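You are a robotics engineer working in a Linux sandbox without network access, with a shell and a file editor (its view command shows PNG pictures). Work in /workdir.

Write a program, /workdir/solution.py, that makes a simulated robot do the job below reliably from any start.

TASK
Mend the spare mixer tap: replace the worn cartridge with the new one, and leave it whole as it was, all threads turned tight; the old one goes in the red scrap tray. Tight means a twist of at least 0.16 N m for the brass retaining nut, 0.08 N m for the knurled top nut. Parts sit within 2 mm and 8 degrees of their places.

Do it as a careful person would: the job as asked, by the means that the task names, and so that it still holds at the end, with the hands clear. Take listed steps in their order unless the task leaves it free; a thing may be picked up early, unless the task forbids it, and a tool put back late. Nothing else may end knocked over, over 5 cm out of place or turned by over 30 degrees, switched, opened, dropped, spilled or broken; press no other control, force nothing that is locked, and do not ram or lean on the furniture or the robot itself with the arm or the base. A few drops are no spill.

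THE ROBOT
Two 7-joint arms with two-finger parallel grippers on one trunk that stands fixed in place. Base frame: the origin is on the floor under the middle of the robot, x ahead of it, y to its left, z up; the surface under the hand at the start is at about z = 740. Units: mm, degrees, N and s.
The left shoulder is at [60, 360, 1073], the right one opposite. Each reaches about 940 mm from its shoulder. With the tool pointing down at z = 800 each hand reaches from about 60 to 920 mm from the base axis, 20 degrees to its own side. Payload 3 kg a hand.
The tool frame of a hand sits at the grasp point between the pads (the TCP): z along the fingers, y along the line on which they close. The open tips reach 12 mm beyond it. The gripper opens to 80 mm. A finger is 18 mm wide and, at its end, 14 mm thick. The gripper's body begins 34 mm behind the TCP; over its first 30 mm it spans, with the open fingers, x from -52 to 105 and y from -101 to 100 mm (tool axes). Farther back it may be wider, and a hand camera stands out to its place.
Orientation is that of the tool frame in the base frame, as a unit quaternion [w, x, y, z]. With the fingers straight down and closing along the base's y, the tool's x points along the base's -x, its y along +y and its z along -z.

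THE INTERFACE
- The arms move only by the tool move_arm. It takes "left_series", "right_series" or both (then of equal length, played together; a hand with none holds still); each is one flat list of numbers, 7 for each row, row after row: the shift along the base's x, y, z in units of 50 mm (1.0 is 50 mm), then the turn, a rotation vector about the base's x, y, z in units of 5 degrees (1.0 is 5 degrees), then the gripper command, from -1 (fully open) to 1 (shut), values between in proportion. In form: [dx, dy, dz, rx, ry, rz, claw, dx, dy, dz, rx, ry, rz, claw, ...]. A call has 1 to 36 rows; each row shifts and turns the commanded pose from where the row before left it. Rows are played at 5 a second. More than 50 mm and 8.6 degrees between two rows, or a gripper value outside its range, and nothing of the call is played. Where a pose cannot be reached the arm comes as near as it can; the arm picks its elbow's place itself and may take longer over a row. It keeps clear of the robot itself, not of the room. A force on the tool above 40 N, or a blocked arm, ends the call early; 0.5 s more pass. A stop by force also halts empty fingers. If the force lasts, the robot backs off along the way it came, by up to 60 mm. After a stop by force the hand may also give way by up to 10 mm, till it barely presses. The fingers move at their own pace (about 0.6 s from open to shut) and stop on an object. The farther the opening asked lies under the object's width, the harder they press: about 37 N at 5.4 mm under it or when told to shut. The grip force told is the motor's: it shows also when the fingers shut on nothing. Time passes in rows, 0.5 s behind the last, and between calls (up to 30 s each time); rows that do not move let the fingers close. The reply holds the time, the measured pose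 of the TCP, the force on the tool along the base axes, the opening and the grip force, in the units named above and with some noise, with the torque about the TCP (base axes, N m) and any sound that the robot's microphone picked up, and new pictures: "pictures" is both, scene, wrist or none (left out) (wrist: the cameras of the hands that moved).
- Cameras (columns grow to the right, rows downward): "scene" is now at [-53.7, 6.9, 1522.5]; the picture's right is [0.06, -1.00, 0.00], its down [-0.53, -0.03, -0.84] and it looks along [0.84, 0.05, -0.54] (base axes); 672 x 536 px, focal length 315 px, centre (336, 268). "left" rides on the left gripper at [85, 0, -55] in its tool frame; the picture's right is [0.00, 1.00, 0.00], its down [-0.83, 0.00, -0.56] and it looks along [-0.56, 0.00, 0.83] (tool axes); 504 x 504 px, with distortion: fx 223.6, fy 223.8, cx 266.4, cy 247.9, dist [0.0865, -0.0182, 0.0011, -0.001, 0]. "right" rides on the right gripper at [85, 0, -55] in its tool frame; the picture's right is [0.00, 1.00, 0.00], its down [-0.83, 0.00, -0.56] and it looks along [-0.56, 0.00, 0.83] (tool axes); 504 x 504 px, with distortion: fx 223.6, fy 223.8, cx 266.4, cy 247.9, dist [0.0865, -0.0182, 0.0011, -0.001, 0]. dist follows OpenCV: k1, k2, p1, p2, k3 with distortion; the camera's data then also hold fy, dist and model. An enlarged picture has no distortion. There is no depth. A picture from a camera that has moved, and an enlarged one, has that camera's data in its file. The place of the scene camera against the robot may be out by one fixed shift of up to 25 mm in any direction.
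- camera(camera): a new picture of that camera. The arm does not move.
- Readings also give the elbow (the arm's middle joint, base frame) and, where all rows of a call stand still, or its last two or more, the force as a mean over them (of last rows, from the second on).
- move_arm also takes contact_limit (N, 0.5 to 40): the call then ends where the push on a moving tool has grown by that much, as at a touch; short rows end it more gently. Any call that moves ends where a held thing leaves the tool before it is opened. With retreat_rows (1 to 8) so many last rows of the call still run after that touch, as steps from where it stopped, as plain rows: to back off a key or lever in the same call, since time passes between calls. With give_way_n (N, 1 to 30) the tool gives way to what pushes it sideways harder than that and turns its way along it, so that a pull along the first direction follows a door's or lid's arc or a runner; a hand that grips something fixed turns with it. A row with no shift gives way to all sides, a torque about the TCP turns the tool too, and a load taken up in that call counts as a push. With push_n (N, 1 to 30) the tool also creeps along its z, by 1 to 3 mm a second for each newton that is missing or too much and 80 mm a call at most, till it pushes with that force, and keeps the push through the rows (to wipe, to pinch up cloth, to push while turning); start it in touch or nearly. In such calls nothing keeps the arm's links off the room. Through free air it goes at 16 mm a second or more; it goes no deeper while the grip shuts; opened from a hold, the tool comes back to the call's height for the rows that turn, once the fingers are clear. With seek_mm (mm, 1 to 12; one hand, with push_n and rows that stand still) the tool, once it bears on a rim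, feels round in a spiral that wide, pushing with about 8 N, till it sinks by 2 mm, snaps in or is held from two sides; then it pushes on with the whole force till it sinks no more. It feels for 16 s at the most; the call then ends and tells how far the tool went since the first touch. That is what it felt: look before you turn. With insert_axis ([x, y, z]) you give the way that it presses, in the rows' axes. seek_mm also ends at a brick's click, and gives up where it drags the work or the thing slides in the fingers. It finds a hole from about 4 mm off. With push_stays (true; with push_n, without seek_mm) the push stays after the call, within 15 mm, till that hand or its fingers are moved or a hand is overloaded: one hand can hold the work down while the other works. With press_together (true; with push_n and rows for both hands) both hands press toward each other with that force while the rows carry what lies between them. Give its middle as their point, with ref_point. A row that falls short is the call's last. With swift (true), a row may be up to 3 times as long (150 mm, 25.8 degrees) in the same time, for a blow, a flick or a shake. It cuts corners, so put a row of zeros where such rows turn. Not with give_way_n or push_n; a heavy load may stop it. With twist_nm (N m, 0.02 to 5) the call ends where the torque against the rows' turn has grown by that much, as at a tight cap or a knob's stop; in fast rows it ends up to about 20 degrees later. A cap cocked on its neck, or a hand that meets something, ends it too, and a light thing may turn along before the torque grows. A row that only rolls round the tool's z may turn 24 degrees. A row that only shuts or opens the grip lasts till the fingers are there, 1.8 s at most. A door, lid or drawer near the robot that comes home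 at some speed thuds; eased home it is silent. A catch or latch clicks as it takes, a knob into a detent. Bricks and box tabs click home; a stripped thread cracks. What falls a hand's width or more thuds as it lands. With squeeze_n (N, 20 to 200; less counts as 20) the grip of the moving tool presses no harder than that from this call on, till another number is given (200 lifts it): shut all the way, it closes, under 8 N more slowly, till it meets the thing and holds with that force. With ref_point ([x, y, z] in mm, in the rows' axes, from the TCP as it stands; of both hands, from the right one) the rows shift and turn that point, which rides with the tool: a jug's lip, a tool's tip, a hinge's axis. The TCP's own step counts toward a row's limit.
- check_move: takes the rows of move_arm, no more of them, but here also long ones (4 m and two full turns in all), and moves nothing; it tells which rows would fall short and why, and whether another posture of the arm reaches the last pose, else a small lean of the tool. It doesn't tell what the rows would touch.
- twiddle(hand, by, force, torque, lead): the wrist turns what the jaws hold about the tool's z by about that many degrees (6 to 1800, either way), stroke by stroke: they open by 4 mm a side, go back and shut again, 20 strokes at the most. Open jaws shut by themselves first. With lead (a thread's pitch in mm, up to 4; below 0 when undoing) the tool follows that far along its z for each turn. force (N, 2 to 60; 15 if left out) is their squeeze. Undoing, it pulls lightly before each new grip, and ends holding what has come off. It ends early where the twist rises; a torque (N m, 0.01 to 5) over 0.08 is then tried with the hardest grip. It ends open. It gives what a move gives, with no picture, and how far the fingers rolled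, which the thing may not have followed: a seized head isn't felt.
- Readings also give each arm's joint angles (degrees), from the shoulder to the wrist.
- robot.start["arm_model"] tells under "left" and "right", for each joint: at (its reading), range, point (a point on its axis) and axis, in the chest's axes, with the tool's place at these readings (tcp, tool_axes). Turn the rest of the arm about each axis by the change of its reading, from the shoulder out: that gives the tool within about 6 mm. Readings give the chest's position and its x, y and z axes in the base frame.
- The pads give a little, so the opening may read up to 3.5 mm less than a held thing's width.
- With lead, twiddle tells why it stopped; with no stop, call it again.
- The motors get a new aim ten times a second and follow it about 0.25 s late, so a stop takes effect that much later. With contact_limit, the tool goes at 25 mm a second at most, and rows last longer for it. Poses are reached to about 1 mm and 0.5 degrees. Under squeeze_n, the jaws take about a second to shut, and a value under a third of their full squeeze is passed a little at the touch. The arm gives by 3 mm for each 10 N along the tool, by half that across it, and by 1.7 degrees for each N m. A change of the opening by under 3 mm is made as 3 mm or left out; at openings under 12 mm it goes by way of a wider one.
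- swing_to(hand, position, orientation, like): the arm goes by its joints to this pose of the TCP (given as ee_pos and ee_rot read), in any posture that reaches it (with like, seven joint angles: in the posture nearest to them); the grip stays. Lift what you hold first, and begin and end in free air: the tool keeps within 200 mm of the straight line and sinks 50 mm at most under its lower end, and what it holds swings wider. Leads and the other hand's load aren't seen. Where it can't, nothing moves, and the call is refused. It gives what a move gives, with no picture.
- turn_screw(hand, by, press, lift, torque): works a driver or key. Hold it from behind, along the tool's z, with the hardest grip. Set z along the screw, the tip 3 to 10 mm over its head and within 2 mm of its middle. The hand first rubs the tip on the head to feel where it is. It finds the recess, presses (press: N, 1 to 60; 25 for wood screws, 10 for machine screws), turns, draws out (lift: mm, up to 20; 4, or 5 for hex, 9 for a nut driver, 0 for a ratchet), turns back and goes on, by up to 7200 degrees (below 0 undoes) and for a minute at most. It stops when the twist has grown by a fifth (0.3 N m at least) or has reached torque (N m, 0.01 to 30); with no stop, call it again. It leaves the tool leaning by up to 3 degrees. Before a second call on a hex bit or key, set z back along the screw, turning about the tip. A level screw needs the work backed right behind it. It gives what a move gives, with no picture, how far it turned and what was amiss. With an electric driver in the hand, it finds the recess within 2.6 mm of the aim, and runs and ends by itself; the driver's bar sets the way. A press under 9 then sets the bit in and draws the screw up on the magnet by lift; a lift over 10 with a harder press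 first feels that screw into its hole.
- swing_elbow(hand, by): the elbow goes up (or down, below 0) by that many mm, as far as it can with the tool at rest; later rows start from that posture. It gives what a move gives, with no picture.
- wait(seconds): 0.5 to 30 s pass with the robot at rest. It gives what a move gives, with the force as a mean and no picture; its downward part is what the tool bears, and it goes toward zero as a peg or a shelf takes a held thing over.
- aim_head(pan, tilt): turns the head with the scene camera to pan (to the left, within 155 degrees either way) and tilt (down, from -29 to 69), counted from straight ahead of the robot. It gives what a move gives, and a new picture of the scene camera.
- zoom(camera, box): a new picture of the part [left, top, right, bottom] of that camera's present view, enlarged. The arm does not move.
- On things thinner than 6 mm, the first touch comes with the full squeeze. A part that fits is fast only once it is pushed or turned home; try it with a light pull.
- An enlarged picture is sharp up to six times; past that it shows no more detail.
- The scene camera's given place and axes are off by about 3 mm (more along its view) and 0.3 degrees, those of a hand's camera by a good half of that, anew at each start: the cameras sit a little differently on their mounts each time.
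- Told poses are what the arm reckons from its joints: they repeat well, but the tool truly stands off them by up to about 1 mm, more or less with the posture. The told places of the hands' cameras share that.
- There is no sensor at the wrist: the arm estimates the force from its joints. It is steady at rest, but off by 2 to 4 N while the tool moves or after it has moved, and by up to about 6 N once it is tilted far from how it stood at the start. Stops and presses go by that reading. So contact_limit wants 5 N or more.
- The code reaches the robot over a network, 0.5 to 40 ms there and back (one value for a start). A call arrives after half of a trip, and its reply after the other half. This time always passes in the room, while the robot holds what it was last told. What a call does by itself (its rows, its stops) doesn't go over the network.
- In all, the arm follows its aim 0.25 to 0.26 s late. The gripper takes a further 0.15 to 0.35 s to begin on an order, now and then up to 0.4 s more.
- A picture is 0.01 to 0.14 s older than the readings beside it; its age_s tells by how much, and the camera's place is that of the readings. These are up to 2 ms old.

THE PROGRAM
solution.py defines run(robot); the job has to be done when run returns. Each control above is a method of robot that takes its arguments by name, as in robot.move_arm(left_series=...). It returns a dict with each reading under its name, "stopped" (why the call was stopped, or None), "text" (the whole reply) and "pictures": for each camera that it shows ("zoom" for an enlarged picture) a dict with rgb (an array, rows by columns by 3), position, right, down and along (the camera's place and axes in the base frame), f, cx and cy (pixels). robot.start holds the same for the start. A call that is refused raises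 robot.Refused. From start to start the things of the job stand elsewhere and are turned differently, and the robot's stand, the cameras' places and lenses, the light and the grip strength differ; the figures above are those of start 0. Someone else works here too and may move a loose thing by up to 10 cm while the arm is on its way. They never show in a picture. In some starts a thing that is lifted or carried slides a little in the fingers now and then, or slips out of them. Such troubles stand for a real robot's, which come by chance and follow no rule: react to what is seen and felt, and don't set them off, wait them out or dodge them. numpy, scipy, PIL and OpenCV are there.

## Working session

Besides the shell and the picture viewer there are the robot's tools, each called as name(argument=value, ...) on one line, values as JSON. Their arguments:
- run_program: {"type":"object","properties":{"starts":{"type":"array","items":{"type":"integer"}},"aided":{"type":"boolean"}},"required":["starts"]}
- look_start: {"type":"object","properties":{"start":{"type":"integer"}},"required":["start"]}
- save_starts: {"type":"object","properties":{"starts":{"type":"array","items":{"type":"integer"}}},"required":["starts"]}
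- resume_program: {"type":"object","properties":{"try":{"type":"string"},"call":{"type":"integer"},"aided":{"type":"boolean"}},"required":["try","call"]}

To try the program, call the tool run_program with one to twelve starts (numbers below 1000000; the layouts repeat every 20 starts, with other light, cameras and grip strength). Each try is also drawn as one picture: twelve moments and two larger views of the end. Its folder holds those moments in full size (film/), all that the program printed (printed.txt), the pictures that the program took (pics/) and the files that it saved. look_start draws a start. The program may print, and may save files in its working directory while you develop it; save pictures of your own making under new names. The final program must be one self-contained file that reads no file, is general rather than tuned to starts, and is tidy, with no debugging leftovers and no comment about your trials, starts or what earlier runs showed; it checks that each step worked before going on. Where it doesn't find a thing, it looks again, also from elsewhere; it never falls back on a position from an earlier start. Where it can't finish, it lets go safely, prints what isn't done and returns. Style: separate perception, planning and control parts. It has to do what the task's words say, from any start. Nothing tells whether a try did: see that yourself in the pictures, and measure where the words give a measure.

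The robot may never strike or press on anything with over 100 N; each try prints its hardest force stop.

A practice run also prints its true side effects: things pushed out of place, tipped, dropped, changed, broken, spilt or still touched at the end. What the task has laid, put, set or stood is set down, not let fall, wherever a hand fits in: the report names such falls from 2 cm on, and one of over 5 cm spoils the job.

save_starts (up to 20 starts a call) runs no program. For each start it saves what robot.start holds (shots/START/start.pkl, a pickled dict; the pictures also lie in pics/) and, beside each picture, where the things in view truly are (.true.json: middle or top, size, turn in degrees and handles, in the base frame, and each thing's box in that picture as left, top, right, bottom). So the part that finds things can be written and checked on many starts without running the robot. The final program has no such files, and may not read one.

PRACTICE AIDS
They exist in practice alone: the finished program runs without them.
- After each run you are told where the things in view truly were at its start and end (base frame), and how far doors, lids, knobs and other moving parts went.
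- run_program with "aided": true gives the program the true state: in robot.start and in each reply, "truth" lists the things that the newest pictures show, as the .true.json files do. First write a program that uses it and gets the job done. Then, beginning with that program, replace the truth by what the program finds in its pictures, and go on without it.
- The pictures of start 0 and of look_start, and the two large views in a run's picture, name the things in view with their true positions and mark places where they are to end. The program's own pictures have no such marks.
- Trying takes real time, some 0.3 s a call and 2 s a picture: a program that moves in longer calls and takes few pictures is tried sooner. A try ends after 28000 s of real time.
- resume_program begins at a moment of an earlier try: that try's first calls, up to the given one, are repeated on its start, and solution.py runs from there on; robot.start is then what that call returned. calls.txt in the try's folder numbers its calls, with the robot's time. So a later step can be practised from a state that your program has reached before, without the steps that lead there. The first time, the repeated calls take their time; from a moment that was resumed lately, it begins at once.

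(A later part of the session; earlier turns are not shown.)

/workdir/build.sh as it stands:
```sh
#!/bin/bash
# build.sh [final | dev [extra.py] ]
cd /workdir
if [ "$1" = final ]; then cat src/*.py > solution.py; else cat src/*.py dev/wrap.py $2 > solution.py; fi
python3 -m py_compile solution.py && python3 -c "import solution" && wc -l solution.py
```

View /workdir/tmp/m.png

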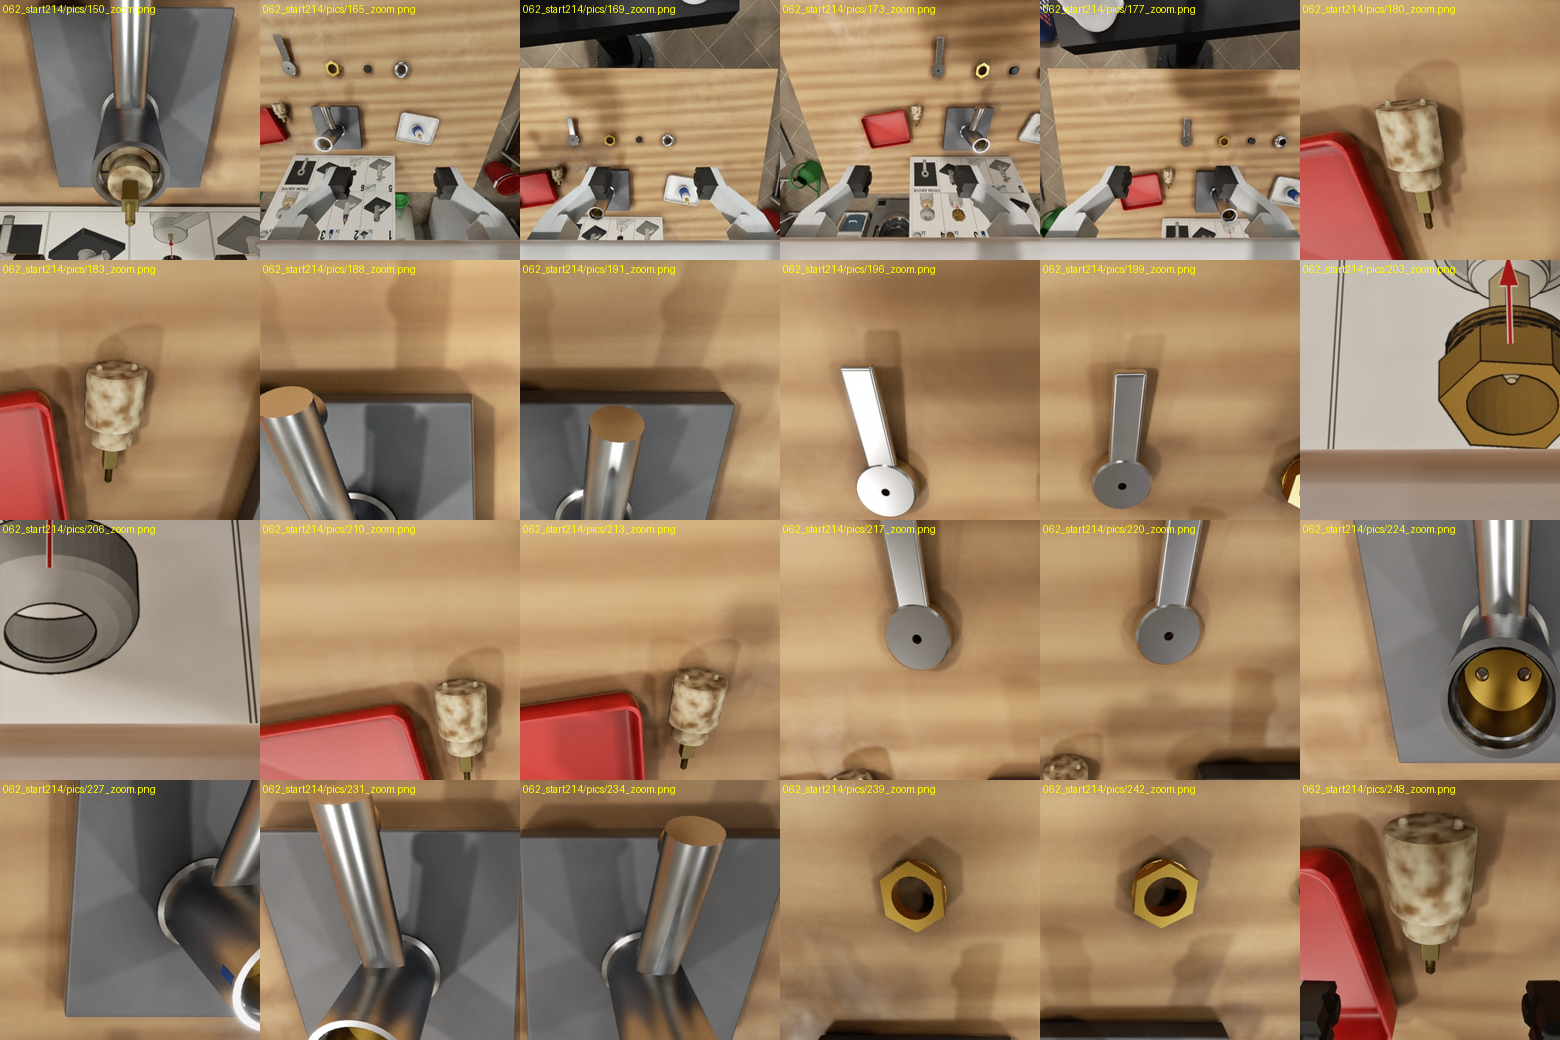

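```bash
cd /workdir && cat src/40_view.py src/50_fit.py src/55_eye.py
```

```text
# ======================================================================== perception: pictures

def sample(image, uv):
    """Bilinear values of an image at an array of (column, row) places; zero outside it."""
    flat = uv.reshape(-1, 2).astype(np.float32)
    count = len(flat)
    grid = np.vstack([flat, np.zeros((-count % 1024, 2), np.float32)]).reshape(-1, 1024, 2)
    values = cv2.remap(image, grid, None, cv2.INTER_LINEAR)
    return values.reshape(-1, *image.shape[2:])[:count].reshape(uv.shape[:-1] + image.shape[2:])


class View:
    """An enlarged picture with its camera's pose and what of the robot stands before it."""

    def __init__(self, picture, camera, blocker):
        self.f, self.centre = picture["f"], np.array([picture["cx"], picture["cy"]]) - 0.5
        self.rgb, self.camera, self.blocker = np.asarray(picture["rgb"], np.uint8), camera, blocker
        self.middle = np.array(self.rgb.shape[1::-1]) / 2
        self._tensor, self._fields = None, {}

    def project(self, points):
        local = (points - self.camera.p) @ self.camera.R
        return self.f * local[..., :2] / np.maximum(local[..., 2:], 1e-3) + self.centre

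    def on_level(self, uv, z):
        """Where the sight line through a pixel meets the level z."""
        ray = self.camera.R @ np.r_[(np.asarray(uv) - self.centre) / self.f, 1]
        return self.camera.p + ray * (z - self.camera.p[2]) / ray[2]

    def shows(self, points):
        uv = self.project(points)
        return ((uv > 3) & (uv < 2 * self.middle - 4)).all(-1)

    def pixels_per_mm(self, point):
        return self.f / max((point - self.camera.p) @ self.camera.R[:, 2], 20.0)

    def normals(self, points, tangents):
        along = unit(self.project(points + 0.2 * tangents) - self.project(points))
        return np.c_[-along[:, 1], along[:, 0]]

    @property
    def tensor(self):
        """Colour contrast per pixel: its strength, and the cosine and sine of twice its direction."""
        if self._tensor is None:
            image = cv2.GaussianBlur(np.log(self.rgb.astype(np.float32) + 40), (0, 0), 1.1)
            gx, gy = (cv2.Scharr(image, cv2.CV_32F, *order) / 32 for order in ((1, 0), (0, 1)))
            cos, sin = (gx * gx - gy * gy).mean(2), (2 * gx * gy).mean(2)
            power = np.hypot(cos, sin) + 1e-12
            self._tensor = np.dstack([np.sqrt(power), cos / power, sin / power]).astype(np.float32)
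            self._tensor[..., 0] /= max(0.012, 5 * float(np.percentile(self._tensor[..., 0], 40)))
        return self._tensor

    def erase(self, shape, pose):
        """Disregard the edges that a known thing accounts for."""
        points, tangents = self.outline(shape, pose)
        for ends in zip(*(self.project(pose(points + side * tangents)).round().astype(int).tolist() for side in (1.5, -1.5))):
            cv2.line(self.tensor, *ends, (0, 0, 0), 6)

    def field(self, blur):
        """Thinned edges, smeared over `blur` pixels, as vectors of twice their direction."""
        if blur not in self._fields:
            strength = np.ascontiguousarray(self.tensor[..., 0])
            angle = np.arctan2(self.tensor[..., 2], self.tensor[..., 1]) / 2
            step = np.dstack([np.cos(angle), np.sin(angle)])
            uv = np.dstack(np.meshgrid(np.arange(strength.shape[1]), np.arange(strength.shape[0])))
            ridge = (strength >= sample(strength, uv + step)) & (strength > sample(strength, uv - step))
            edges = self.tensor[..., 1:] * (ridge * edge_weight(strength))[..., None]
            smear = cv2.GaussianBlur(edges, (0, 0), blur) * blur * 2.5
            self._fields[blur] = (smear / np.maximum(1, np.linalg.norm(smear, axis=2))[..., None]).astype(np.float32)
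        return self._fields[blur]

    def outline(self, shape, pose, stride=1):
        """The edges of a shape at this pose that the picture should show."""
        points, tangents = shape.seen_from(pose.inverse()(self.camera.p), stride)
        shown = self.shows(pose(points)) & ~self.blocker.hides(pose(points), self.camera.p)
        return points[shown], tangents[shown]

    def nearest_edges(self, uv, normals, window):
        """Distance along each normal to the nearest like-directed edge, and how clear that is."""
        offsets = np.arange(-window - 1, window + 1.01, 1.0)
        found = sample(self.tensor, uv[:, None] + normals[:, None] * offsets[:, None])
        before, here, after = found[:, :-2, 0], found[:, 1:-1, 0], found[:, 2:, 0]
        aligned = (found[:, 1:-1, 1:] * doubled(normals)[:, None]).sum(-1) > 0.75
        weight = ((here >= before) & (here > after) & aligned) * edge_weight(here)
        place = offsets[1:-1] + np.clip(0.5 * (after - before) / np.maximum(2 * here - before - after, 1e-6), -1, 1)
        best = (weight * np.exp(-(place / window) ** 2)).argmax(1)
        rows = np.arange(len(uv))
        return place[rows, best], weight[rows, best]


def edge_weight(strength):
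    return np.clip((strength - 0.35) / 0.65, 0, 1)


def doubled(normals):
    return np.c_[normals[:, 0] ** 2 - normals[:, 1] ** 2, 2 * normals[:, 0] * normals[:, 1]]


# ======================================================================== perception: fitting

SHIFT_X, SHIFT_Y, SHIFT_Z, TURN_X, TURN_Y, TURN_Z = np.eye(6)
SHIFTS, ANYHOW = [SHIFT_X, SHIFT_Y, SHIFT_Z], np.eye(6)
CLEAR, SURE, FAIR, LIKELY, FAINT = 0.72, 0.62, 0.55, 0.45, 0.33


@dataclass
class Fit:
    """A pose, how many edge points the pictures should show there, and the share of them that they do show."""
    pose: Pose
    score: float
    count: int = 0

    @property
    def evidence(self):
        return (self.score - 0.25) * self.count


def best(*fits):
    return max(fits, key=lambda fit: fit.evidence)


def edge_offsets(view, pose, outline, window):
    """For each edge point: its offset from the picture's edge, that edge's clarity, and how the pose moves it."""
    points = pose(outline[0])
    uv, normals = view.project(points), view.normals(points, outline[1] @ pose.R.T)
    offsets, weights = view.nearest_edges(uv, normals, window)
    slope = np.stack([((view.project(points + 0.1 * axis) - uv) * normals).sum(1) / 0.1 for axis in (X, Y, Z)], 1)
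    return offsets, weights, np.c_[slope, np.radians(np.cross(points - pose.p, slope))]


def refine(views, shape, pose, freedoms, slack=1.5):
    """Pull the shape's edges onto those of the pictures, starting up to `slack` mm off."""
    freedoms = np.array(freedoms, float).reshape(-1, 6)
    for stage, share in enumerate((1.0, 1.0, 0.7, 0.5, 0.35, 0.25, 0.0, 0.0)):
        if stage % 4 == 0:
            outlines = [(view, view.outline(shape, pose)) for view in views]
            outlines = [(view, outline) for view, outline in outlines if len(outline[0]) > 12]
        if not outlines:
            return Fit(pose, 0.0)
        normal, right, agreement = 0.5 * np.eye(len(freedoms)), np.zeros(len(freedoms)), []
        for view, outline in outlines:
            scale = view.pixels_per_mm(pose(outline[0].mean(0)))
            window = round(max(3, max(share * slack, 0.4) * scale))
            offsets, weights, slope = edge_offsets(view, pose, outline, window)
            agreement.append(weights * (np.abs(offsets) < max(1.2, 0.3 * scale)))
            weights = weights / (1 + (2.5 * offsets / window) ** 2)
            slope = slope @ freedoms.T
            normal += slope.T @ (slope * weights[:, None])
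            right += slope.T @ (offsets * weights)
        pose = moved(pose, np.linalg.solve(normal, right) @ freedoms)
    agreement = np.concatenate(agreement)
    return Fit(pose, float(agreement.mean()), len(agreement))


def steps(span, step):
    count = int(np.ceil(span / step))
    return np.linspace(-span, span, 2 * count + 1)


def rough_scores(view, shape, pose, shifts, step):
    """How well the outline, shifted by each of `shifts`, lies on the picture's smeared edges."""
    points, tangents = view.outline(shape, pose, int(np.clip(len(shape.points) // 160, 2, 6)))
    if len(points) < 12:
        return np.zeros(len(shifts))
    points, tangents = pose(points), tangents @ pose.R.T
    edges = view.field(max(1.0, round(0.6 * step * view.pixels_per_mm(points.mean(0)))))
    local = view.camera.inverse()(points).astype(np.float32) + (shifts @ view.camera.R).astype(np.float32)[:, None]
    found = sample(edges, local[..., :2] * (np.float32(view.f) / local[..., 2:]) + view.centre.astype(np.float32))
    return found.reshape(len(shifts), -1) @ doubled(view.normals(points, tangents)).ravel() / (len(points) + 30)


def search(views, shape, guesses, spans, freedoms, step=1.5, keep=3):
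    """The best fit within `spans` (three vectors, or fewer) of any of the guessed poses."""
    grids = [np.outer(steps(norm(span), step), unit(span)) for span in spans]
    shifts = np.array([sum(shift) for shift in itertools.product(*grids)])
    found = []
    for guess in guesses:
        scores = sum(rough_scores(view, shape, guess, shifts, step) for view in views)
        for _ in range(keep):
            top = scores.argmax()
            found.append(Fit(guess.shifted(shifts[top]), scores[top]))
            scores[np.linalg.norm(shifts - shifts[top], axis=1) < 1.8 * step] = -1
    found.sort(key=lambda fit: -fit.score)
    return best(*(refine(views, shape, fit.pose, freedoms, step) for fit in found[:keep]))


# ======================================================================== perception: recognition

class Eye:
    """A hand camera. It sits a little off its told place, which the finger pads reveal."""

    def __init__(self, robot, arm):
        self.robot, self.arm, self.lens = robot, arm, robot.start["pictures"][arm.side]
        told = Pose(self.lens["position"], np.array([self.lens[axis] for axis in ("right", "down", "along")]).T)
        self.mount = arm.pose.inverse() @ told

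    def calibrate(self):
        self.arm.settle()
        tool, opening = self.arm.pose, self.arm.width
        views = [self.look(tool(side * (opening / 2 + 4) * Y), 22, Shape()) for side in (1, -1)]
        fit = search(views, pads_shape(opening), [tool], [7 * X, 7 * Y, 7 * Z], SHIFTS, step=0.8)
        if fit.score > 0.6:
            self.mount = fit.pose.inverse() @ views[0].camera
        return fit.score > 0.6

    def pixel(self, point):
        x, y, depth = (self.arm.pose @ self.mount).inverse()(point)
        ray = np.array([x, y]) / max(depth, 20.0)
        square, (k1, k2) = min(ray @ ray, 2.0), self.lens.get("dist", (0, 0))[:2]
        return self.lens["f"] * ray * (1 + k1 * square + k2 * square ** 2) + (self.lens["cx"], self.lens["cy"]), depth

    def look(self, point, radius, blocker=None):
        """A picture of what lies within `radius` of a point, taken with the arm at rest."""
        self.arm.settle()
        size = np.array(self.lens["rgb"].shape[1::-1])
        centre, depth = self.pixel(point)
        half = int(np.clip(radius * self.lens["f"] / max(depth, 20.0), size.min() / 12, size.min() / 2 - 8))
        centre = np.clip(np.round(centre), half, size - half)
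        box = [int(edge) for edge in (*(centre - half), *(centre + half))]
        picture = self.robot.zoom(camera=self.arm.side, box=box)["pictures"]["zoom"]
        return View(picture, self.arm.pose @ self.mount, blocker or self.hand_shape(self.arm.load))

    def hand_shape(self, load=None):
        shape = Shape().join(gripper_shape(self.arm.width), self.arm.pose)
        return shape.join(load.shape, self.arm.pose @ self.arm.load_pose) if load else shape

    def finger_corners(self):
        return [self.arm.pose(list(itertools.product(*box))) for box in finger_boxes(self.arm.width)]

    def held_pose(self):
        """The pose of the held part in the tool's frame, or None if the picture does not show it."""
        self.arm.settle()
        part, tool = self.arm.load, self.arm.pose
        expected, (across, closing, along) = tool @ self.arm.load_pose, tool.R.T
        view = self.look(expected(part.middle), part.radius + 12, self.hand_shape())
        freedoms = SHIFTS + [np.r_[0, 0, 0, axis] for axis in (closing, expected.R[:, 2])[:2 if part.period else 1]]
        fit = turned_to_handle(view, part, search([view], part.shape, [expected], [2 * across, 2 * along], freedoms, step=1.0))
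        if fit.score < CLEAR:
            view, pivot, slide = self.look(tool(10 * Z), 0.6 * part.length + 15, self.hand_shape()), tool(6 * Z), part.height / 8
            guesses = [Pose(pivot + slide * along, turn(closing, swing)) @ expected.shifted(-pivot) @ upright(0 * Z, spin)
                       for swing in range(-180, 180, 6) for spin in steps(40 * (part is LEVER), 8)]
            found = search([view], part.shape, guesses, [10 * across, (9 + slide) * along], ANYHOW, keep=8)
            fit = found if found.score > fit.score + 0.08 else fit
        return tool.inverse() @ fit.pose if fit.score > LIKELY else None


def sweep(view, shape, poses, radius, step, freedoms=(SHIFT_X, SHIFT_Y, TURN_Z), keep=5):
    """The best fit within `radius` of any of the poses on their level; the area is searched in tiles."""
    tile = radius / np.ceil(radius / (25 * step))
    places = np.arange(tile - radius, radius, 2 * tile)
    guesses = [pose.shifted([x, y, 0]) for pose in poses for x in places for y in places]
    return search([view], shape, guesses, [tile * X, tile * Y], freedoms, step, keep)


def spun(pose, span, step):
    return [Pose(pose.p, turn(Z, a) @ pose.R) for a in steps(span, step)]


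def is_red(r, g, b):
    return ((r + 8) * (b + 8) > 1.6 * (g + 8) ** 2) & (r > 1.4 * b + 5)


def is_blue(r, g, b):
    return (b > 1.8 * r + 5) & (b > 1.45 * g + 5)


def patches(view, colour, z, smallest, largest):
    """The middles of the coloured patches whose area in square mm would be in range on the level z."""
    mask = colour(*cv2.blur(view.rgb, (3, 3)).astype(float).transpose(2, 0, 1)).astype(np.uint8)
    _, _, stats, centres = cv2.connectedComponentsWithStats(cv2.morphologyEx(mask, cv2.MORPH_CLOSE, np.ones((5, 5))))
    places = [(view.on_level(centre, z), area) for centre, area in zip(centres[1:], stats[1:, cv2.CC_STAT_AREA])]
    return [p for p, area in places if smallest < area / view.pixels_per_mm(p) ** 2 < largest]


def clutter(view, spot, reference):
    """Zero where the picture shows a disc of bare table like that at `reference`, up to 1 elsewhere."""
    disc = np.array([(x, y, 0) for x in steps(48, 2) for y in steps(48, 2) if np.hypot(x, y) <= 48])
    image = np.log(cv2.blur(view.rgb, (5, 5)).astype(np.float32) + 20)
    change = sample(image, view.project(spot + disc)) - np.median(sample(image, view.project(reference + disc)), 0)
    odd = (np.ptp(change, axis=1) > 0.22) | (np.abs(change.mean(1)) > 0.7)
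    return float(np.where(view.shows(spot + disc), odd, 0.3).mean())


def turned_to_marks(view, pose):
    """A cartridge's pose, spun so that its two dark marks lie where the picture shows them."""
    mark = np.array([(0, 17.5, z) for z in range(14, 36)] + [(0, r, 36) for r in np.linspace(13.7, 16.8, 8)])
    points = np.array([mark @ turn(Z, a).T for a in range(360)]).reshape(-1, 3)
    hidden = NEW.shape.hides(points, pose.inverse()(view.camera.p)) | view.blocker.hides(pose(points), view.camera.p)
    light = np.log(sample(view.rgb, view.project(pose(points))).sum(1) + 30.0)
    light = np.where(hidden, np.nan, light).reshape(360, -1)
    darkness = np.nansum(np.clip(np.minimum(np.roll(light, 5, 0), np.roll(light, -5, 0)) - light - 0.1, 0, 1), axis=1)
    darkness = sum(np.roll(darkness, shift) for shift in (-1, 0, 1, 179, 180, 181))
    return pose @ upright(0 * Z, wrap(darkness.argmax(), 180))


def turned_to_handle(view, part, fit):
    """A fit of the lever, spun round its hub to where the picture shows the handle."""
    def support(pose):
        outline = view.outline(part.shape, pose)
        return (edge_offsets(view, pose, outline, 3)[1] - 0.5).sum() if len(outline[0]) else 0

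    if part is not LEVER:
        return fit
    fit = best(fit, search([view], part.shape, [fit.pose], [2 * X, 2 * Y, 2 * Z], ANYHOW, step=0.7))
    spins = sorted((fit.pose @ upright(0 * Z, spin) for spin in np.arange(0, 360, 1.5)), key=support)
    fits = [fit, *(refine([view], part.shape, pose, ANYHOW, slack=0.5) for pose in spins[-4:])]
    return max(fits, key=lambda found: support(found.pose))


def fit_part(view, part, guess, span=2.5, rise=0.0):
    """A part that stands about as guessed, though it may be turned, lean a little, or sit up to `rise` higher."""
    spans, freedoms = [span * X, span * Y, span / 2 * Z], SHIFTS + [TURN_Z]
    fit = search([view], part.shape, [guess], spans, freedoms)
    if fit.score < SURE:
        guesses = spun(guess.shifted(rise / 2 * Z), 30 if part.period or guess.tilt > 20 else 0, 3)
        fit = best(fit, search([view], part.shape, guesses, spans[:2] + [(span + rise) / 2 * Z], freedoms))
    if part is NEW:
        fit = refine([view], part.shape, turned_to_marks(view, fit.pose), freedoms)
    leaning = refine([view], part.shape, fit.pose, ANYHOW, slack=2.5)
    return turned_to_handle(view, part, leaning if leaning.score > fit.score + 0.03 else fit)


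def spot_tap(views, fitted, table):
    shape = tap_shape(fitted, True)
    fit = best(*(sweep(view, shape, spun(Pose(view.on_level(view.middle, table)), 30, 6), 350, 7, SHIFTS + [TURN_Z])
                 for view in views))
    return fit.pose if fit.score > FAINT else None


def spot_tray(eye, overview, table):
    for place in patches(overview, is_red, table + TRAY_RIM / 2, 7000, 40000):
        fit = sweep(eye.look(place, 150), TRAY_SHAPE, spun(Pose(place).at_height(table), 90, 4), 60, 4)
        if fit.score > LIKELY:
            return fit.pose
    return None


def spot_spare(eye, overview, table):
    for place in patches(overview, is_blue, table + 30, 90, 3500):
        view = eye.look(place, 90)
        fit = sweep(view, NEW.shape, spun(Pose(place).at_height(table + HOLDER_FLOOR), 45, 15), 30, 2)
        if fit.score > LIKELY:
            return turned_to_marks(view, fit.pose)
    return None


def measure_stand(eye, fitted, guess):
    """The pose of the whole tap, which may have been pushed aside; None if it is not seen."""
    view, shape = eye.look(guess(50 * Z), 115), tap_shape(fitted, True)
    fit = search([view], shape, [guess], [4 * X, 4 * Y, 4 * Z], SHIFTS + [TURN_Z], step=2)
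    if fit.score < SURE:
        fit = best(fit, search([view], shape, spun(guess, 4, 2), [15 * X, 15 * Y, 15 * Z], SHIFTS + [TURN_Z], step=3))
    if fit.score < LIKELY:
        fit = best(fit, sweep(eye.look(guess.p, 300), shape, spun(guess, 40, 4), 130, 5))
    return fit.pose if fit.score > FAINT else None


def measure_neck(view, fitted, tap):
    """The tap's pose, refined by a close picture of its top if that is clear."""
    fit = search([view], tap_shape(fitted, False), [tap], [X, Y, Z], SHIFTS, step=1)
    return moved(tap, twist_between(tap, fit.pose) / 2) if fit.score > CLEAR and norm(fit.pose.p - tap.p) < 1.5 else tap


def measure_fitted(view, part, fitted, tap):
    """The pose of a part at the top of the tap, home or not; None if it is not there."""
    view.blocker.join(tap_shape({other: pose for other, pose in fitted.items() if other is not part}, False), tap)
    guess = tap @ fitted.get(part, Pose(part.seat * Z))
    sagging = [Pose(guess.p, tap.R @ turn(Y, -sag)) for sag in (2, 5)] if part is LEVER else []
    fit = best(*(fit_part(view, part, pose, rise=part.stroke + 8) for pose in (guess, *sagging)))
    return fit.pose if fit.score > (LIKELY if part in fitted else SURE) else None


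def measure_loose(view, part, known):
    """A part on the table, measured anew. A cartridge may have tipped off its pins onto its edge,
    and the flat parts look much the same upside down, so that is tried too."""
    fit = fit_part(view, part, known, span=9)
    tipped = [Pose(R=turn(Y, lean)) for lean in (ON_EDGE, -ON_EDGE)]
    for change in tipped if part in CARTRIDGES else [Pose(part.height * Z, turn(X, 180))]:
        if fit.score < CLEAR:
            other = fit_part(view, part, known @ change, span=9)
            fit = other if other.score > fit.score + 0.08 else fit
    return squared(part, fit.pose) if fit.score > LIKELY else None


def squared(part, pose):
    """The pose made level, where the part stands nearly flat on its foot or its head."""
    axis = pose.R[:, 2] * np.sign(pose.R[2, 2])
    if angle_between(axis, Z) > 6 or (part is LEVER and pose.tilt > 3):
        return pose
    R = turn(unit(np.cross(axis, Z)), angle_between(axis, Z)) @ pose.R
    return Pose(pose(part.middle) - R @ part.middle, R)


def is_new_cartridge(views, pose):
    """The two cartridges differ only in that the new one has a blue body."""
    points = pose(Shape(4.0).rings(*[(17.5, z) for z in range(8, 34, 4)]).points)
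    return np.mean([is_blue(*sample(view.rgb, view.project(points)).astype(float).T) for view in views]) > 0.15


def attitudes(part, tilts, step):
    """Orientations at these tilts, about `step` degrees apart, without those that look alike."""
    for tilt in tilts:
        headings = np.linspace(0, 360, max(1, round(360 * np.sin(np.radians(tilt)) / step)), endpoint=False)
        spins = np.arange(0, part.period or 1, 60 if part.period == 180 else step)
        yield from (turn(Z, heading) @ turn(Y, tilt) @ turn(Z, spin) for heading in headings for spin in spins)


def fit_stray(views, part, place, levels):
    """A part that lies anyhow near a place: flat on one of the levels, or else leaning on something."""
    def centred(R):
        return Pose(place - R @ part.centroid, R)

    def resting(R, level):
        return centred(R).at_height(level - (part.shape.points @ R[2]).min())

    def attempt(guesses, depth, step):
        fit = search(views, part.shape, guesses, [30 * X, 30 * Y, depth * Z], ANYHOW, step, keep=6)
        spins = np.arange(0, 180, 15) if part.period == 180 else [0]
        fit = best(*(refine(views, part.shape, fit.pose @ upright(0 * Z, spin), ANYHOW, 2.5) for spin in spins))
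        return fit if fit.pose(part.shape.points)[:, 2].min() > min(levels) - 7 else Fit(fit.pose, 0.0)

    long = part.length > 60
    fit = best(*(attempt([resting(R, level) for R in attitudes(part, [tilt], 6 if long else 12) for level in levels], 2, 2)
                 for tilt in (0, 90, 180) if (part, tilt) != (LEVER, 90)))
    if fit.score < SURE:
        leans = list(attitudes(part, range(15, 180, 15), 15))
        leaning = attempt([centred(R).shifted(z * Z) for R in leans for z in (-18, 18)], 16, 4)
        fit = best(fit, Fit(leaning.pose, 0.9 * leaning.score, leaning.count))
    if part in CARTRIDGES and is_new_cartridge(views, fit.pose) != (part is NEW):
        return Fit(fit.pose, 0.0)
    whole = sum(len(part.shape.seen_from(fit.pose.inverse()(view.camera.p))[0]) for view in views)
    return Fit(squared(part, fit.pose), fit.score * min(1.0, fit.count / (0.6 * whole)), fit.count)


def changes(before, now, tap, known):
    """Places on the table, each with its weight, at which a picture differs from an earlier one from the same pose.
    What lies within the outline of one of the known sets of points is left out."""
    def place_of(uv):
        high = now.on_level(uv, table + PLATE_TOP + 20)
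        return high if (np.abs(tap.inverse()(high)[:2]) < PLATE).all() else now.on_level(uv, table + 15)

    table = tap.p[2]
    corners = np.float32(now.middle * [(0.5, 0.5), (1.5, 0.5), (1.5, 1.5), (0.5, 1.5)])
    warp = cv2.getPerspectiveTransform(np.float32([before.project(now.on_level(uv, table)) for uv in corners]), corners)
    old = cv2.warpPerspective(before.rgb, warp, now.rgb.shape[1::-1], borderMode=cv2.BORDER_REPLICATE)
    old, new = (cv2.GaussianBlur(np.log(rgb + np.float32(25)), (0, 0), 0.8) for rgb in (old, now.rgb))
    new -= cv2.medianBlur(np.clip(128.5 + 128 * (new - old), 0, 255).astype(np.uint8), 61) / np.float32(128) - 1
    near = np.ones((3, 3))
    change = np.clip(np.maximum(new - cv2.dilate(old, near), cv2.erode(old, near) - new).max(2) / 0.12 - 1, 0, 1)
    change = cv2.morphologyEx(change, cv2.MORPH_OPEN, near)
    for points in known:
        outline = cv2.convexHull(np.clip(now.project(points), -1e4, 1e4).astype(np.int32))
        cv2.polylines(cv2.fillConvexPoly(change, outline, 0), [outline], True, 0, 11)
    scale = now.pixels_per_mm(now.on_level(now.middle, table))
    density = cv2.GaussianBlur(change, (0, 0), 18 * scale)
    peaks = np.argwhere((density > 0.02) & (density == cv2.dilate(density, np.ones((round(50 * scale),) * 2))))
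    places = [(density[row, column], place_of((column, row))) for row, column in peaks]
    return [(weight, place) for weight, place in places if not now.blocker.hides(place[None], now.camera.p)[0]]
```

```bash
cd /workdir && ./build.sh dev && cat dev/wrap.py && ls dev
```

```text
1988 solution.py

# ---- development wrapper
import pickle, time, traceback, os
np.set_printoptions(precision=2, suppress=True, linewidth=200)
_LOG=None; _REPLAY=None; _HOOK=None
def L(*a):
    print(*a,file=_LOG); _LOG.flush()
def PS(p): return 'None' if p is None else f'{p.p} yaw {p.yaw:.1f} tilt {min(p.tilt,180-p.tilt):.1f}'
class _Robot:
    def __init__(s,r):
        s.r=r; s.Refused=r.Refused; s.n=0; s.tape=[]; s.old=[]; s.start=r.start
        if _REPLAY:
            d,n=_REPLAY; T=pickle.load(open(f'/workdir/runs/{d}/tape.pkl','rb')); s.start=T[0]; s.old=T[1:n+1]
        s.tape.append(s.start)
    def __getattr__(s,name):
        def f(**k):
            if s.old:
                nm,kk,r=s.old.pop(0); assert nm==name,(s.n,nm,name)
                if name=='zoom':
                    z=dict(r['pictures']['zoom']); z['rgb']=cv2.imdecode(z['rgb'],1); r=dict(r,pictures={'zoom':z})
            else: r=getattr(s.r,name)(**k)
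            s.n+=1
            if name=='zoom':
                z=dict(r['pictures']['zoom']); z['rgb']=cv2.imencode('.png',np.asarray(z['rgb'],np.uint8))[1]; s.tape.append((name,k,dict(r,pictures={'zoom':z})))
                View.count=s.n; View.truth=r.get('truth')
                return r
            s.tape.append((name,k,r))
            if name in('check_move','camera'):
                if 'every row' not in r['text']: L(' ',s.n,name,r['text'][:200])
                return r
            sides=[x for x in('left','right') if x+'_series' in k or k.get('hand')==x] or s.sides; s.sides=sides
            for h in sides:
                q=Pose(r[h+'_ee_pos'],Rotation.from_quat(np.roll(r[h+'_ee_rot'],-1)).as_matrix())
                extra=[l[:110] for l in r['text'].split('\n') if not l.startswith(('left_','right_','clock','chest','head pan','left joints','right joints','stops so'))]
                L(f'  {s.n} {name[:4]} {h[0]} n{len(k.get(h+"_series",[]))//7}',{a:b for a,b in k.items() if 'series' not in a and a!='seconds'} or '','t',r['clock'],PS(q),'q7',r[h+'_joint angles'][-1],'F',r[h+'_ft_force'],'Tz',r[h+'_torque'][2],'w',r[h+'_width'],'g',r[h+'_grip_force'],extra or '')
            return r
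        return f
_vi=View.__init__
def _init(s,*a):
    _vi(s,*a); s.n=View.count
View.__init__=_init
_k=[0]
def _draw(view,shape,pose,text):
    im=view.rgb.copy(); p,t=view.outline(shape,pose)
    if len(p):
        P=pose(p); uv=view.project(P); d,w=view.nearest_edges(uv,view.normals(P,t@pose.R.T),2)
        for (u,v),ww in zip(uv,w): cv2.circle(im,(int(round(u)),int(round(v))),1,(0,255,0) if ww>.3 else (255,0,0),-1)
    cv2.putText(im,text,(4,498),0,.5,(0,255,255),1); _k[0]+=1
    cv2.imwrite(f'o{view.n:03d}_{_k[0]:03d}.jpg',im[...,::-1])
_search=search
def search(views,shape,guesses,*a,**k):
    import sys
    t=time.process_time(); f=_search(views,shape,guesses,*a,**k); who=sys._getframe(1).f_code.co_name+'<'+sys._getframe(2).f_code.co_name
    L(f'    #{views[0].n} {who} score {f.score:.2f}',PS(f.pose),f'({len(guesses)} guesses {time.process_time()-t:.1f}s)')
    _draw(views[0],shape,f.pose,f'{who} {f.score:.2f}'); return f
def _trace(cls,name):
    fn=getattr(cls,name)
    def g(s,*a,**k):
        tag=name+' '+' '.join(getattr(x,'name',getattr(x,'side',getattr(x,'__name__',''))) for x in a)
        if name not in('check_load','find_tap','inspect','measure','fetch','park','choose_grip','choose_rest','take','examine'): L('>',tag)
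        if _HOOK: _HOOK(s,name,a)
        try: r=fn(s,*a,**k)
        except Trouble as e: 
            if not hasattr(e,'told'): e.told=1; L('!',tag,e)
            raise
        if name=='check_load': L('   = held',a[0].load.name,a[0].load_pose.p,rotvec(turn(Y,180)@a[0].load_pose.R))
        if name=='inspect' and a[0] in s.bench.fitted: L('   = seat',a[0].name,PS(s.bench.fitted[a[0]]),'tap',PS(s.bench.tap))
        if name=='choose_grip': L('   = grip',r[0].side,PS(r[1].tool),'spin, lean',np.round(grip_angles(r[1].tool.inverse()@r[1].target)),'open',r[1].opening)
        if name=='examine': L('   = examined',a[1],round(r.score,2),PS(r.pose),round(r.pose.tilt))
        return r
    g.__name__=name; setattr(cls,name,g)
for _n,_f in list(vars(Job).items()):
    if callable(_f) and _n not in('__init__','travel','run','other','attempt','rest','get_ready','can_travel','close_view','look_out','nearest'): _trace(Job,_n)
_put=put_on
def put_on(arm,goal):
    try: _put(arm,goal)
    finally: L('   = put',arm.pose.p-goal.p)
_run=run
def run(robot):
    global _LOG
    _LOG=open('log.txt','w'); r=_Robot(robot)
    try: _run(r)
    except Exception: e=traceback.format_exc(); L(e); print(e[-300:])
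    finally: pickle.dump(r.tape,open('tape.pkl','wb'))
a1.py
core.py
data.py
drops.py
e1.py
e2.py
ed.py
h2.py
handle.py
heights.py
levercases.py
levertest.py
lib0.py
m1.py
m2.py
m3.py
m4.py
m5.py
m6.py
m7.py
m8.py
mock.py
n1.py
n2.py
n3.py
newdrops.py
pads.py
pull.py
rel.py
right.py
sets.py
setup1.py
stats.py
t1.py
t9.py
tape.py
tune.py
turns.py
u1.py
u2.py
u3.py
u4.py
v1.py
wrap.py
x.py
x1.py
```

run_program(starts=[214], aided=true)

```text
start 214: the program ran to its end; ended at 598 s after 356 calls; force stops 0; side effects: none; picture: runs/063_start214/film.png
truly, at the start (base frame, mm): spare mixer tap middle [720.0, -12.0, 797.0], turned -96.0 degrees; new cartridge middle [765.0, 277.0, 779.0], turned -106.0 degrees; tap lever middle [699.0, -9.0, 891.0], turned -96.0 degrees; dome cover middle [731.0, -13.0, 870.0], turned -96.0 degrees; knurled top nut middle [731.0, -13.0, 901.0], turned -96.0 degrees; red scrap tray top [700.0, -305.0, 737.0], turned -86.0 degrees; scrap tray middle [700.0, -305.0, 746.0], turned -86.0 degrees
truly, at the end (base frame, mm): spare mixer tap middle [720.0, -11.0, 797.0], turned -96.0 degrees; new cartridge middle [731.0, -12.0, 861.0], turned -94.0 degrees; tap lever middle [699.0, -9.0, 891.0], turned -96.0 degrees; dome cover middle [731.0, -13.0, 870.0], turned -107.0 degrees; knurled top nut middle [731.0, -13.0, 901.0], turned -97.0 degrees; worn cartridge middle [680.0, -272.0, 778.0], turned -140.0 degrees; red scrap tray top [700.0, -305.0, 737.0], turned -86.0 degrees
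The tap is mended, and the worn cartridge is in the scrap tray.
```

```bash
cd /workdir && cp tmp/final_062.py solution.py && cat runs/062_start214/pics/180_zoom.json; echo; cat runs/062_start214/pics/000_right.json; echo; cat dev/tape.py; cat src/30_parts.py; grep -v '^  [0-9]' runs/063_start214/log.txt | head -30
```

```text
{"position": [574.4, -112.4, 1000.6], "right": [0.1077, 0.9941, -0.0004], "down": [0.8211, -0.0887, 0.5638], "along": [0.5605, -0.0611, -0.8259], "f": 790.4, "cx": 445.2, "cy": 538.7, "age_s": 0.027}
{"position": [478.3, -328.1, 1211.4], "right": [-0.0017, 1.0, 0.0011], "down": [0.8258, 0.0008, 0.564], "along": [0.564, 0.002, -0.8258], "f": 223.6, "cx": 266.4, "cy": 247.9, "fy": 223.8, "dist": [0.0865, -0.0182, 0.0011, -0.001, 0], "model": "radial", "age_s": 0.026}
"""views of a recorded run, with the calibrated mounts"""
from tune import *
import pickle
class FakeArm(Arm):
    def __init__(s,side,reply): s.side=side; s.reply=reply; s.load=None
def views(run):
    T=pickle.load(open(f'/workdir/runs/{run}/tape.pkl','rb')); last=T[0]; V={}; mount={}
    for h in('left','right'):
        l=T[0]['pictures'][h]; mount[h]=FakeArm(h,T[0]).pose.inverse()@Pose(l['position'],np.array([l[a] for a in('right','down','along')]).T)
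    for n,(name,k,r) in enumerate(T[1:],1):
        if name!='zoom':
            if 'clock' in r: last=r
            continue
        h=k['camera']; a=FakeArm(h,last); z=dict(r['pictures']['zoom']); z['rgb']=cv2.imdecode(z['rgb'],1)
        v=View(z,a.pose@mount[h],Shape()); v.hand=a.pose; v.w=a.width; v.side=h; v.truth={t['name']:t for t in r.get('truth') or []}; v.n=n; V[n]=v
    for h in mount:
        vs=[v for v in V.values() if v.side==h]
        f=search(vs[:2],pads_shape(vs[0].w),[vs[0].hand],[7*X,7*Y,7*Z],SHIFTS,.8); m=f.pose.inverse()@vs[0].camera
        for v in vs: v.camera=v.hand@m; v.blocker=Shape().join(gripper_shape(v.w),v.hand)
    return V


def pads_shape(opening):
    """The sharp edges of the grooved finger pads, in the tool's frame."""
    shape, half, back, thickness = Shape(0.5), 8.83, -5.1, 9.43
    for side in (1, -1):
        def at(x, inset, z):
            return x, side * (opening / 2 + inset), z
        shape.line(*[at(x, inset, back) for x, inset in
                     ((half, 8.4), (half, 0), (2.15, 0), (0, 1.5), (-2.15, 0), (-half, 0), (-half, 8.4))])
        shape.line(at(-half, 0, back), at(-half, 0, 1.7)).line(at(half, thickness, back), at(half, thickness, 7.4))
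        shape.line(at(6.83, 0.5, 11.43), at(6.83, 8.4, 11.65))
    return shape


def finger_boxes(opening):
    return [((-9.3, 9.3), sorted(side * (opening / 2 + y) for y in ys), zs) for side in (1, -1)
            for ys, zs in (((0, 14.5), (-5.5, FINGER_TIPS)), ((9, 27), (-17, -5)), ((14, 42), (-34, -17)))]


def gripper_shape(opening):
    shape = Shape()
    for box in (((-52, 10), (-101, 101), (-90, -33)), *finger_boxes(opening)):
        shape.box(*box, edges=False)
    return shape


def cartridge_shape():
    shape = Shape(1.0).cylinder(17.5, 3.5, 36).cylinder(13, 36, 50.2).cylinder(2.45, 68.6, 80.5)
    shape.rings((17.5, 3.5), (17.5, 36), (13, 36), (13, 50.2), (1.5, 82)).box((-4.4, 4.4), (-4.4, 4.4), (51, 68.6))
    for side in (1, -1):
        shape.line((-2.5, side * 10.5, 2.5), (-1.4, side * 10.5, 0), (1.4, side * 10.5, 0), (2.5, side * 10.5, 2.5))
        for x in (0.7, -0.7):
            shape.line((x, side * 13, 36), (x, side * 17.5, 36), (x, side * 17.5, 6))
    return shape


def brass_nut_shape():
    corners = [turn(Z, a)[:2, 0] * 19 / np.cos(np.pi / 6) for a in range(0, 360, 60)]
    shape = Shape(1.0).prism(corners, 6, 17, bore=13.45).lathe((19.3, 0), (20, 1), (20, 6), bore=13.45)
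    return shape.rings((13.45, 17), (13.45, 0.7)).rings((19.3, 0), (14.3, 0), from_below=True)


def dome_shape():
    shape = Shape(1.0).cylinder(24.5, 0, 10.75, bore=23.15).shoulder(24.5, 15.5, 4.75, bore=22.5)
    shape.lathe((22.5, 14.5), (19.7, 15.5), bore=16).lathe((19.7, 15.4), (12.6, 18), bore=12.45)
    return shape.rings((12.45, 18), (24.5, 0)).rings((23.15, 0), (22.5, 12.4), from_below=True)


def lever_shape():
    handle = Shape().box((-84, -19), (-9.5, 9.5), (-6, 0), edges=False)
    for z in (0, -6):
        handle.line((-20, -9.5, z), (-84, -9.5, z), (-84, 9.5, z), (-20, 9.5, z))
    hub = Shape(1.0).cylinder(21, 0.5, 12.4).lathe((21, 12.4), (19.5, 14))
    hub.loop((4.8, 4.8, 0), (-4.8, 4.8, 0), (-4.8, -4.8, 0), (4.8, -4.8, 0))
    return hub.rings((21, 0.5), (21, 12.4), (19.5, 14), (3, 14)).join(handle, Pose(10 * Z, turn(Y, 7.2)))


def top_nut_shape():
    shape = Shape(0.8).cylinder(11.75, 0, 12.2).lathe((11.75, 12.2), (9.57, 14))
    return shape.rings((3.7, 0), (11.75, 0), (11.75, 12.2), (9.57, 14))


def tap_neck_shape():
    shape = Shape(1.0).cylinder(24, 100, 128, bore=20.9).lathe((24, 24), (24, 119), bore=17.8)
    return shape.rings((24, 128), (20.9, 128))


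def tap_stand_shape():
    spout = Shape(2.0).cylinder(12, 26, 108).rings((12, 108))
    shape = Shape(2.0).box(*np.outer(PLATE, (-1, 1)), (0, PLATE_TOP)).cylinder(24, PLATE_TOP, 100)
    return shape.join(spout, SPOUT)


def tray_shape():
    def outline(rounding, z):
        return np.array([[x * 70.4, y * 54, z] + rounding * turn(Z, 90 * quarter + a)[:, 0]
                         for quarter, (x, y) in enumerate(((1, 1), (-1, 1), (-1, -1), (1, -1))) for a in (0, 45, 90)])
    foot = outline(8.2, 0)
    return Shape(3.0).loop(*outline(9.6, 24.1)).loop(*foot).prism(foot[:, :2], 0, 24, edges=False)


@dataclass(eq=False)
class Part:
    """A part of the tap. Its frame lies at its foot, on its axis; when fitted it is turned like the tap's."""
    name: str
    shape: Shape
    height: float
    seat: float             # its foot over the tap's foot, when fitted
    waist: float            # the middle of the band that the fingers hold, over its foot
    grip: float             # the TCP over its foot, in the working grip
    width: float            # the jaws' reading on it
    period: float = 0.0     # the turn after which it looks the same; 0 if it is round
    flats: float = 5.0      # the turn between two ways of gripping it
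    push: float = 8.0       # the force that it is put on with
    stroke: float = 5.0     # how far before its seat, or its thread, it may begin to resist
    proud: float = 1.0      # how far over its seat it may stand till the next part is on
    snaps: bool = False     # whether it is heard to go home
    pitch: float = 0.0
    turns: int = 0

    @property
    def middle(self):
        return self.height / 2 * Z

    @property
    def radius(self):
        return max(self.width, self.height) / 2

    @property
    def centroid(self):
        return self.shape.points.mean(0)

    @property
    def length(self):
        return np.ptp(self.shape.points, axis=0).max()


FULL_OPENING, FINGER_TIPS = 80.0, 12.0
PLATE, PLATE_TOP, TAP_RIM, LEAFLET = (84, 79), 23.5, 128.0, 125.0
SPOUT = Pose(56.4 * Z, turn(Y, 15.8 - 90))
TRAY_FLOOR, TRAY_RIM, HOLDER_FLOOR = 4.0, 25.0, 5.0
WORN, NEW = CARTRIDGES = [Part(f"{age} cartridge", cartridge_shape(), height=82, seat=86.5, waist=49, grip=55.5,
                               width=24.8, period=180, push=28, stroke=30, proud=3) for age in ("worn", "new")]
CARTRIDGE_BODY = 20.0, 34.5         # the middle of a cartridge's thick end over its foot, and the jaws' reading on it
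ON_EDGE, ROCKS_BACK = 11.0, 34.0    # a cartridge's lean when it rests on its edge, and the most that it rights itself from
BRASS_NUT = Part("brass nut", brass_nut_shape(), height=17, seat=123, waist=11, grip=19.5, width=37.5,
                 period=60, flats=30, pitch=1.5, turns=3)
DOME = Part("dome cover", dome_shape(), height=18, seat=128.5, waist=5.5, grip=13.5, width=48.0,
            push=24, stroke=8, snaps=True)
LEVER = Part("lever", lever_shape(), height=14, seat=147, waist=6.5, grip=13.8, width=41.5,
             period=360, flats=180, push=14, stroke=7, proud=2.5)
TOP_NUT = Part("top nut", top_nut_shape(), height=14, seat=161, waist=6.5, grip=15.5, width=22.6, pitch=0.8, turns=4)
ASSEMBLED = {part: Pose(part.seat * Z) for part in (WORN, BRASS_NUT, DOME, LEVER, TOP_NUT)}
TRAY_SHAPE = tray_shape()


def tap_shape(fitted, with_stand):
    shape = tap_neck_shape().join(tap_stand_shape(), edges=with_stand)
    for part in fitted:
        shape.join(part.shape, fitted[part])
    return shape
> survey 
    #3 calibrate<survey score 0.93 [ 659.44  251.1  1120.88] yaw 0.1 tilt 9.9 (1 guesses 0.2s)
    #8 calibrate<survey score 0.96 [ 657.05 -250.29 1120.74] yaw -0.0 tilt 9.9 (1 guesses 0.1s)
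    #5 sweep<<genexpr> score 0.78 [728.87 -12.03 733.02] yaw -6.3 tilt 0.0 (44 guesses 1.3s)
    #10 sweep<<genexpr> score 0.64 [730.34 -13.95 733.39] yaw -6.0 tilt 0.0 (44 guesses 1.4s)
    #11 sweep<spot_tray score 0.35 [1055.08  728.99  733.39] yaw 48.7 tilt 0.0 (47 guesses 0.3s)
    #12 sweep<spot_spare score 0.70 [764.06 276.71 738.39] yaw -10.8 tilt 0.0 (7 guesses 0.1s)
    #13 sweep<spot_tray score 0.88 [ 698.94 -306.31  733.39] yaw -86.1 tilt 0.0 (47 guesses 0.3s)
> note_table 
> remove top nut
> take_off top nut
    #30 measure_stand<find_tap score 0.77 [729.97 -12.51 732.27] yaw -6.4 tilt 0.0 (1 guesses 0.2s)
    #31 measure_neck<inspect score 0.76 [730.42 -12.62 731.82] yaw -6.1 tilt 0.0 (1 guesses 0.1s)
    #31 fit_part<<genexpr> score 0.78 [730.6  -12.59 892.68] yaw -6.2 tilt 0.0 (1 guesses 0.1s)
   = seat top nut [  0.24   1.03 159.57] yaw -0.1 tilt 0.0 tap [730.25 -13.59 733.11] yaw -6.1 tilt 0.0
> set_down left 
    #51 held_pose<check_load score 0.80 [546.47 126.42 759.66] yaw -5.9 tilt 0.6 (1 guesses 0.1s)
   = held top nut [-1.87  0.05 16.75] [ 0.1  -0.22  0.01]
> remove lever
> take_off lever
    #59 measure_stand<find_tap score 0.65 [730.26 -12.76 731.52] yaw -6.3 tilt 0.0 (1 guesses 0.2s)
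    #60 measure_neck<inspect score 0.63 [730.38 -12.72 732.9 ] yaw -6.2 tilt 0.0 (1 guesses 0.1s)
    #60 fit_part<<genexpr> score 0.56 [730.25 -12.63 879.99] yaw -5.1 tilt 0.0 (1 guesses 0.1s)
    #60 fit_part<<genexpr> score 0.56 [730.25 -12.63 879.99] yaw -5.1 tilt 0.0 (21 guesses 0.1s)
    #60 turned_to_handle<fit_part score 0.86 [730.87 -12.72 879.49] yaw -5.6 tilt 4.2 (1 guesses 0.1s)
    #60 fit_part<<genexpr> score 0.71 [730.1  -12.64 879.92] yaw -6.5 tilt 2.0 (1 guesses 0.0s)
    #60 turned_to_handle<fit_part score 0.88 [730.8  -12.7  879.55] yaw -6.5 tilt 4.1 (1 guesses 0.0s)
    #60 fit_part<<genexpr> score 0.88 [731.18 -12.76 879.31] yaw -5.6 tilt 5.0 (1 guesses 0.0s)
    #60 turned_to_handle<fit_part score 0.86 [730.87 -12.72 879.49] yaw -5.6 tilt 4.2 (1 guesses 0.0s)
   = seat lever [  0.47   0.73 146.84] yaw -0.4 tilt 4.1 tap [730.25 -13.38 732.71] yaw -6.2 tilt 0.0
```

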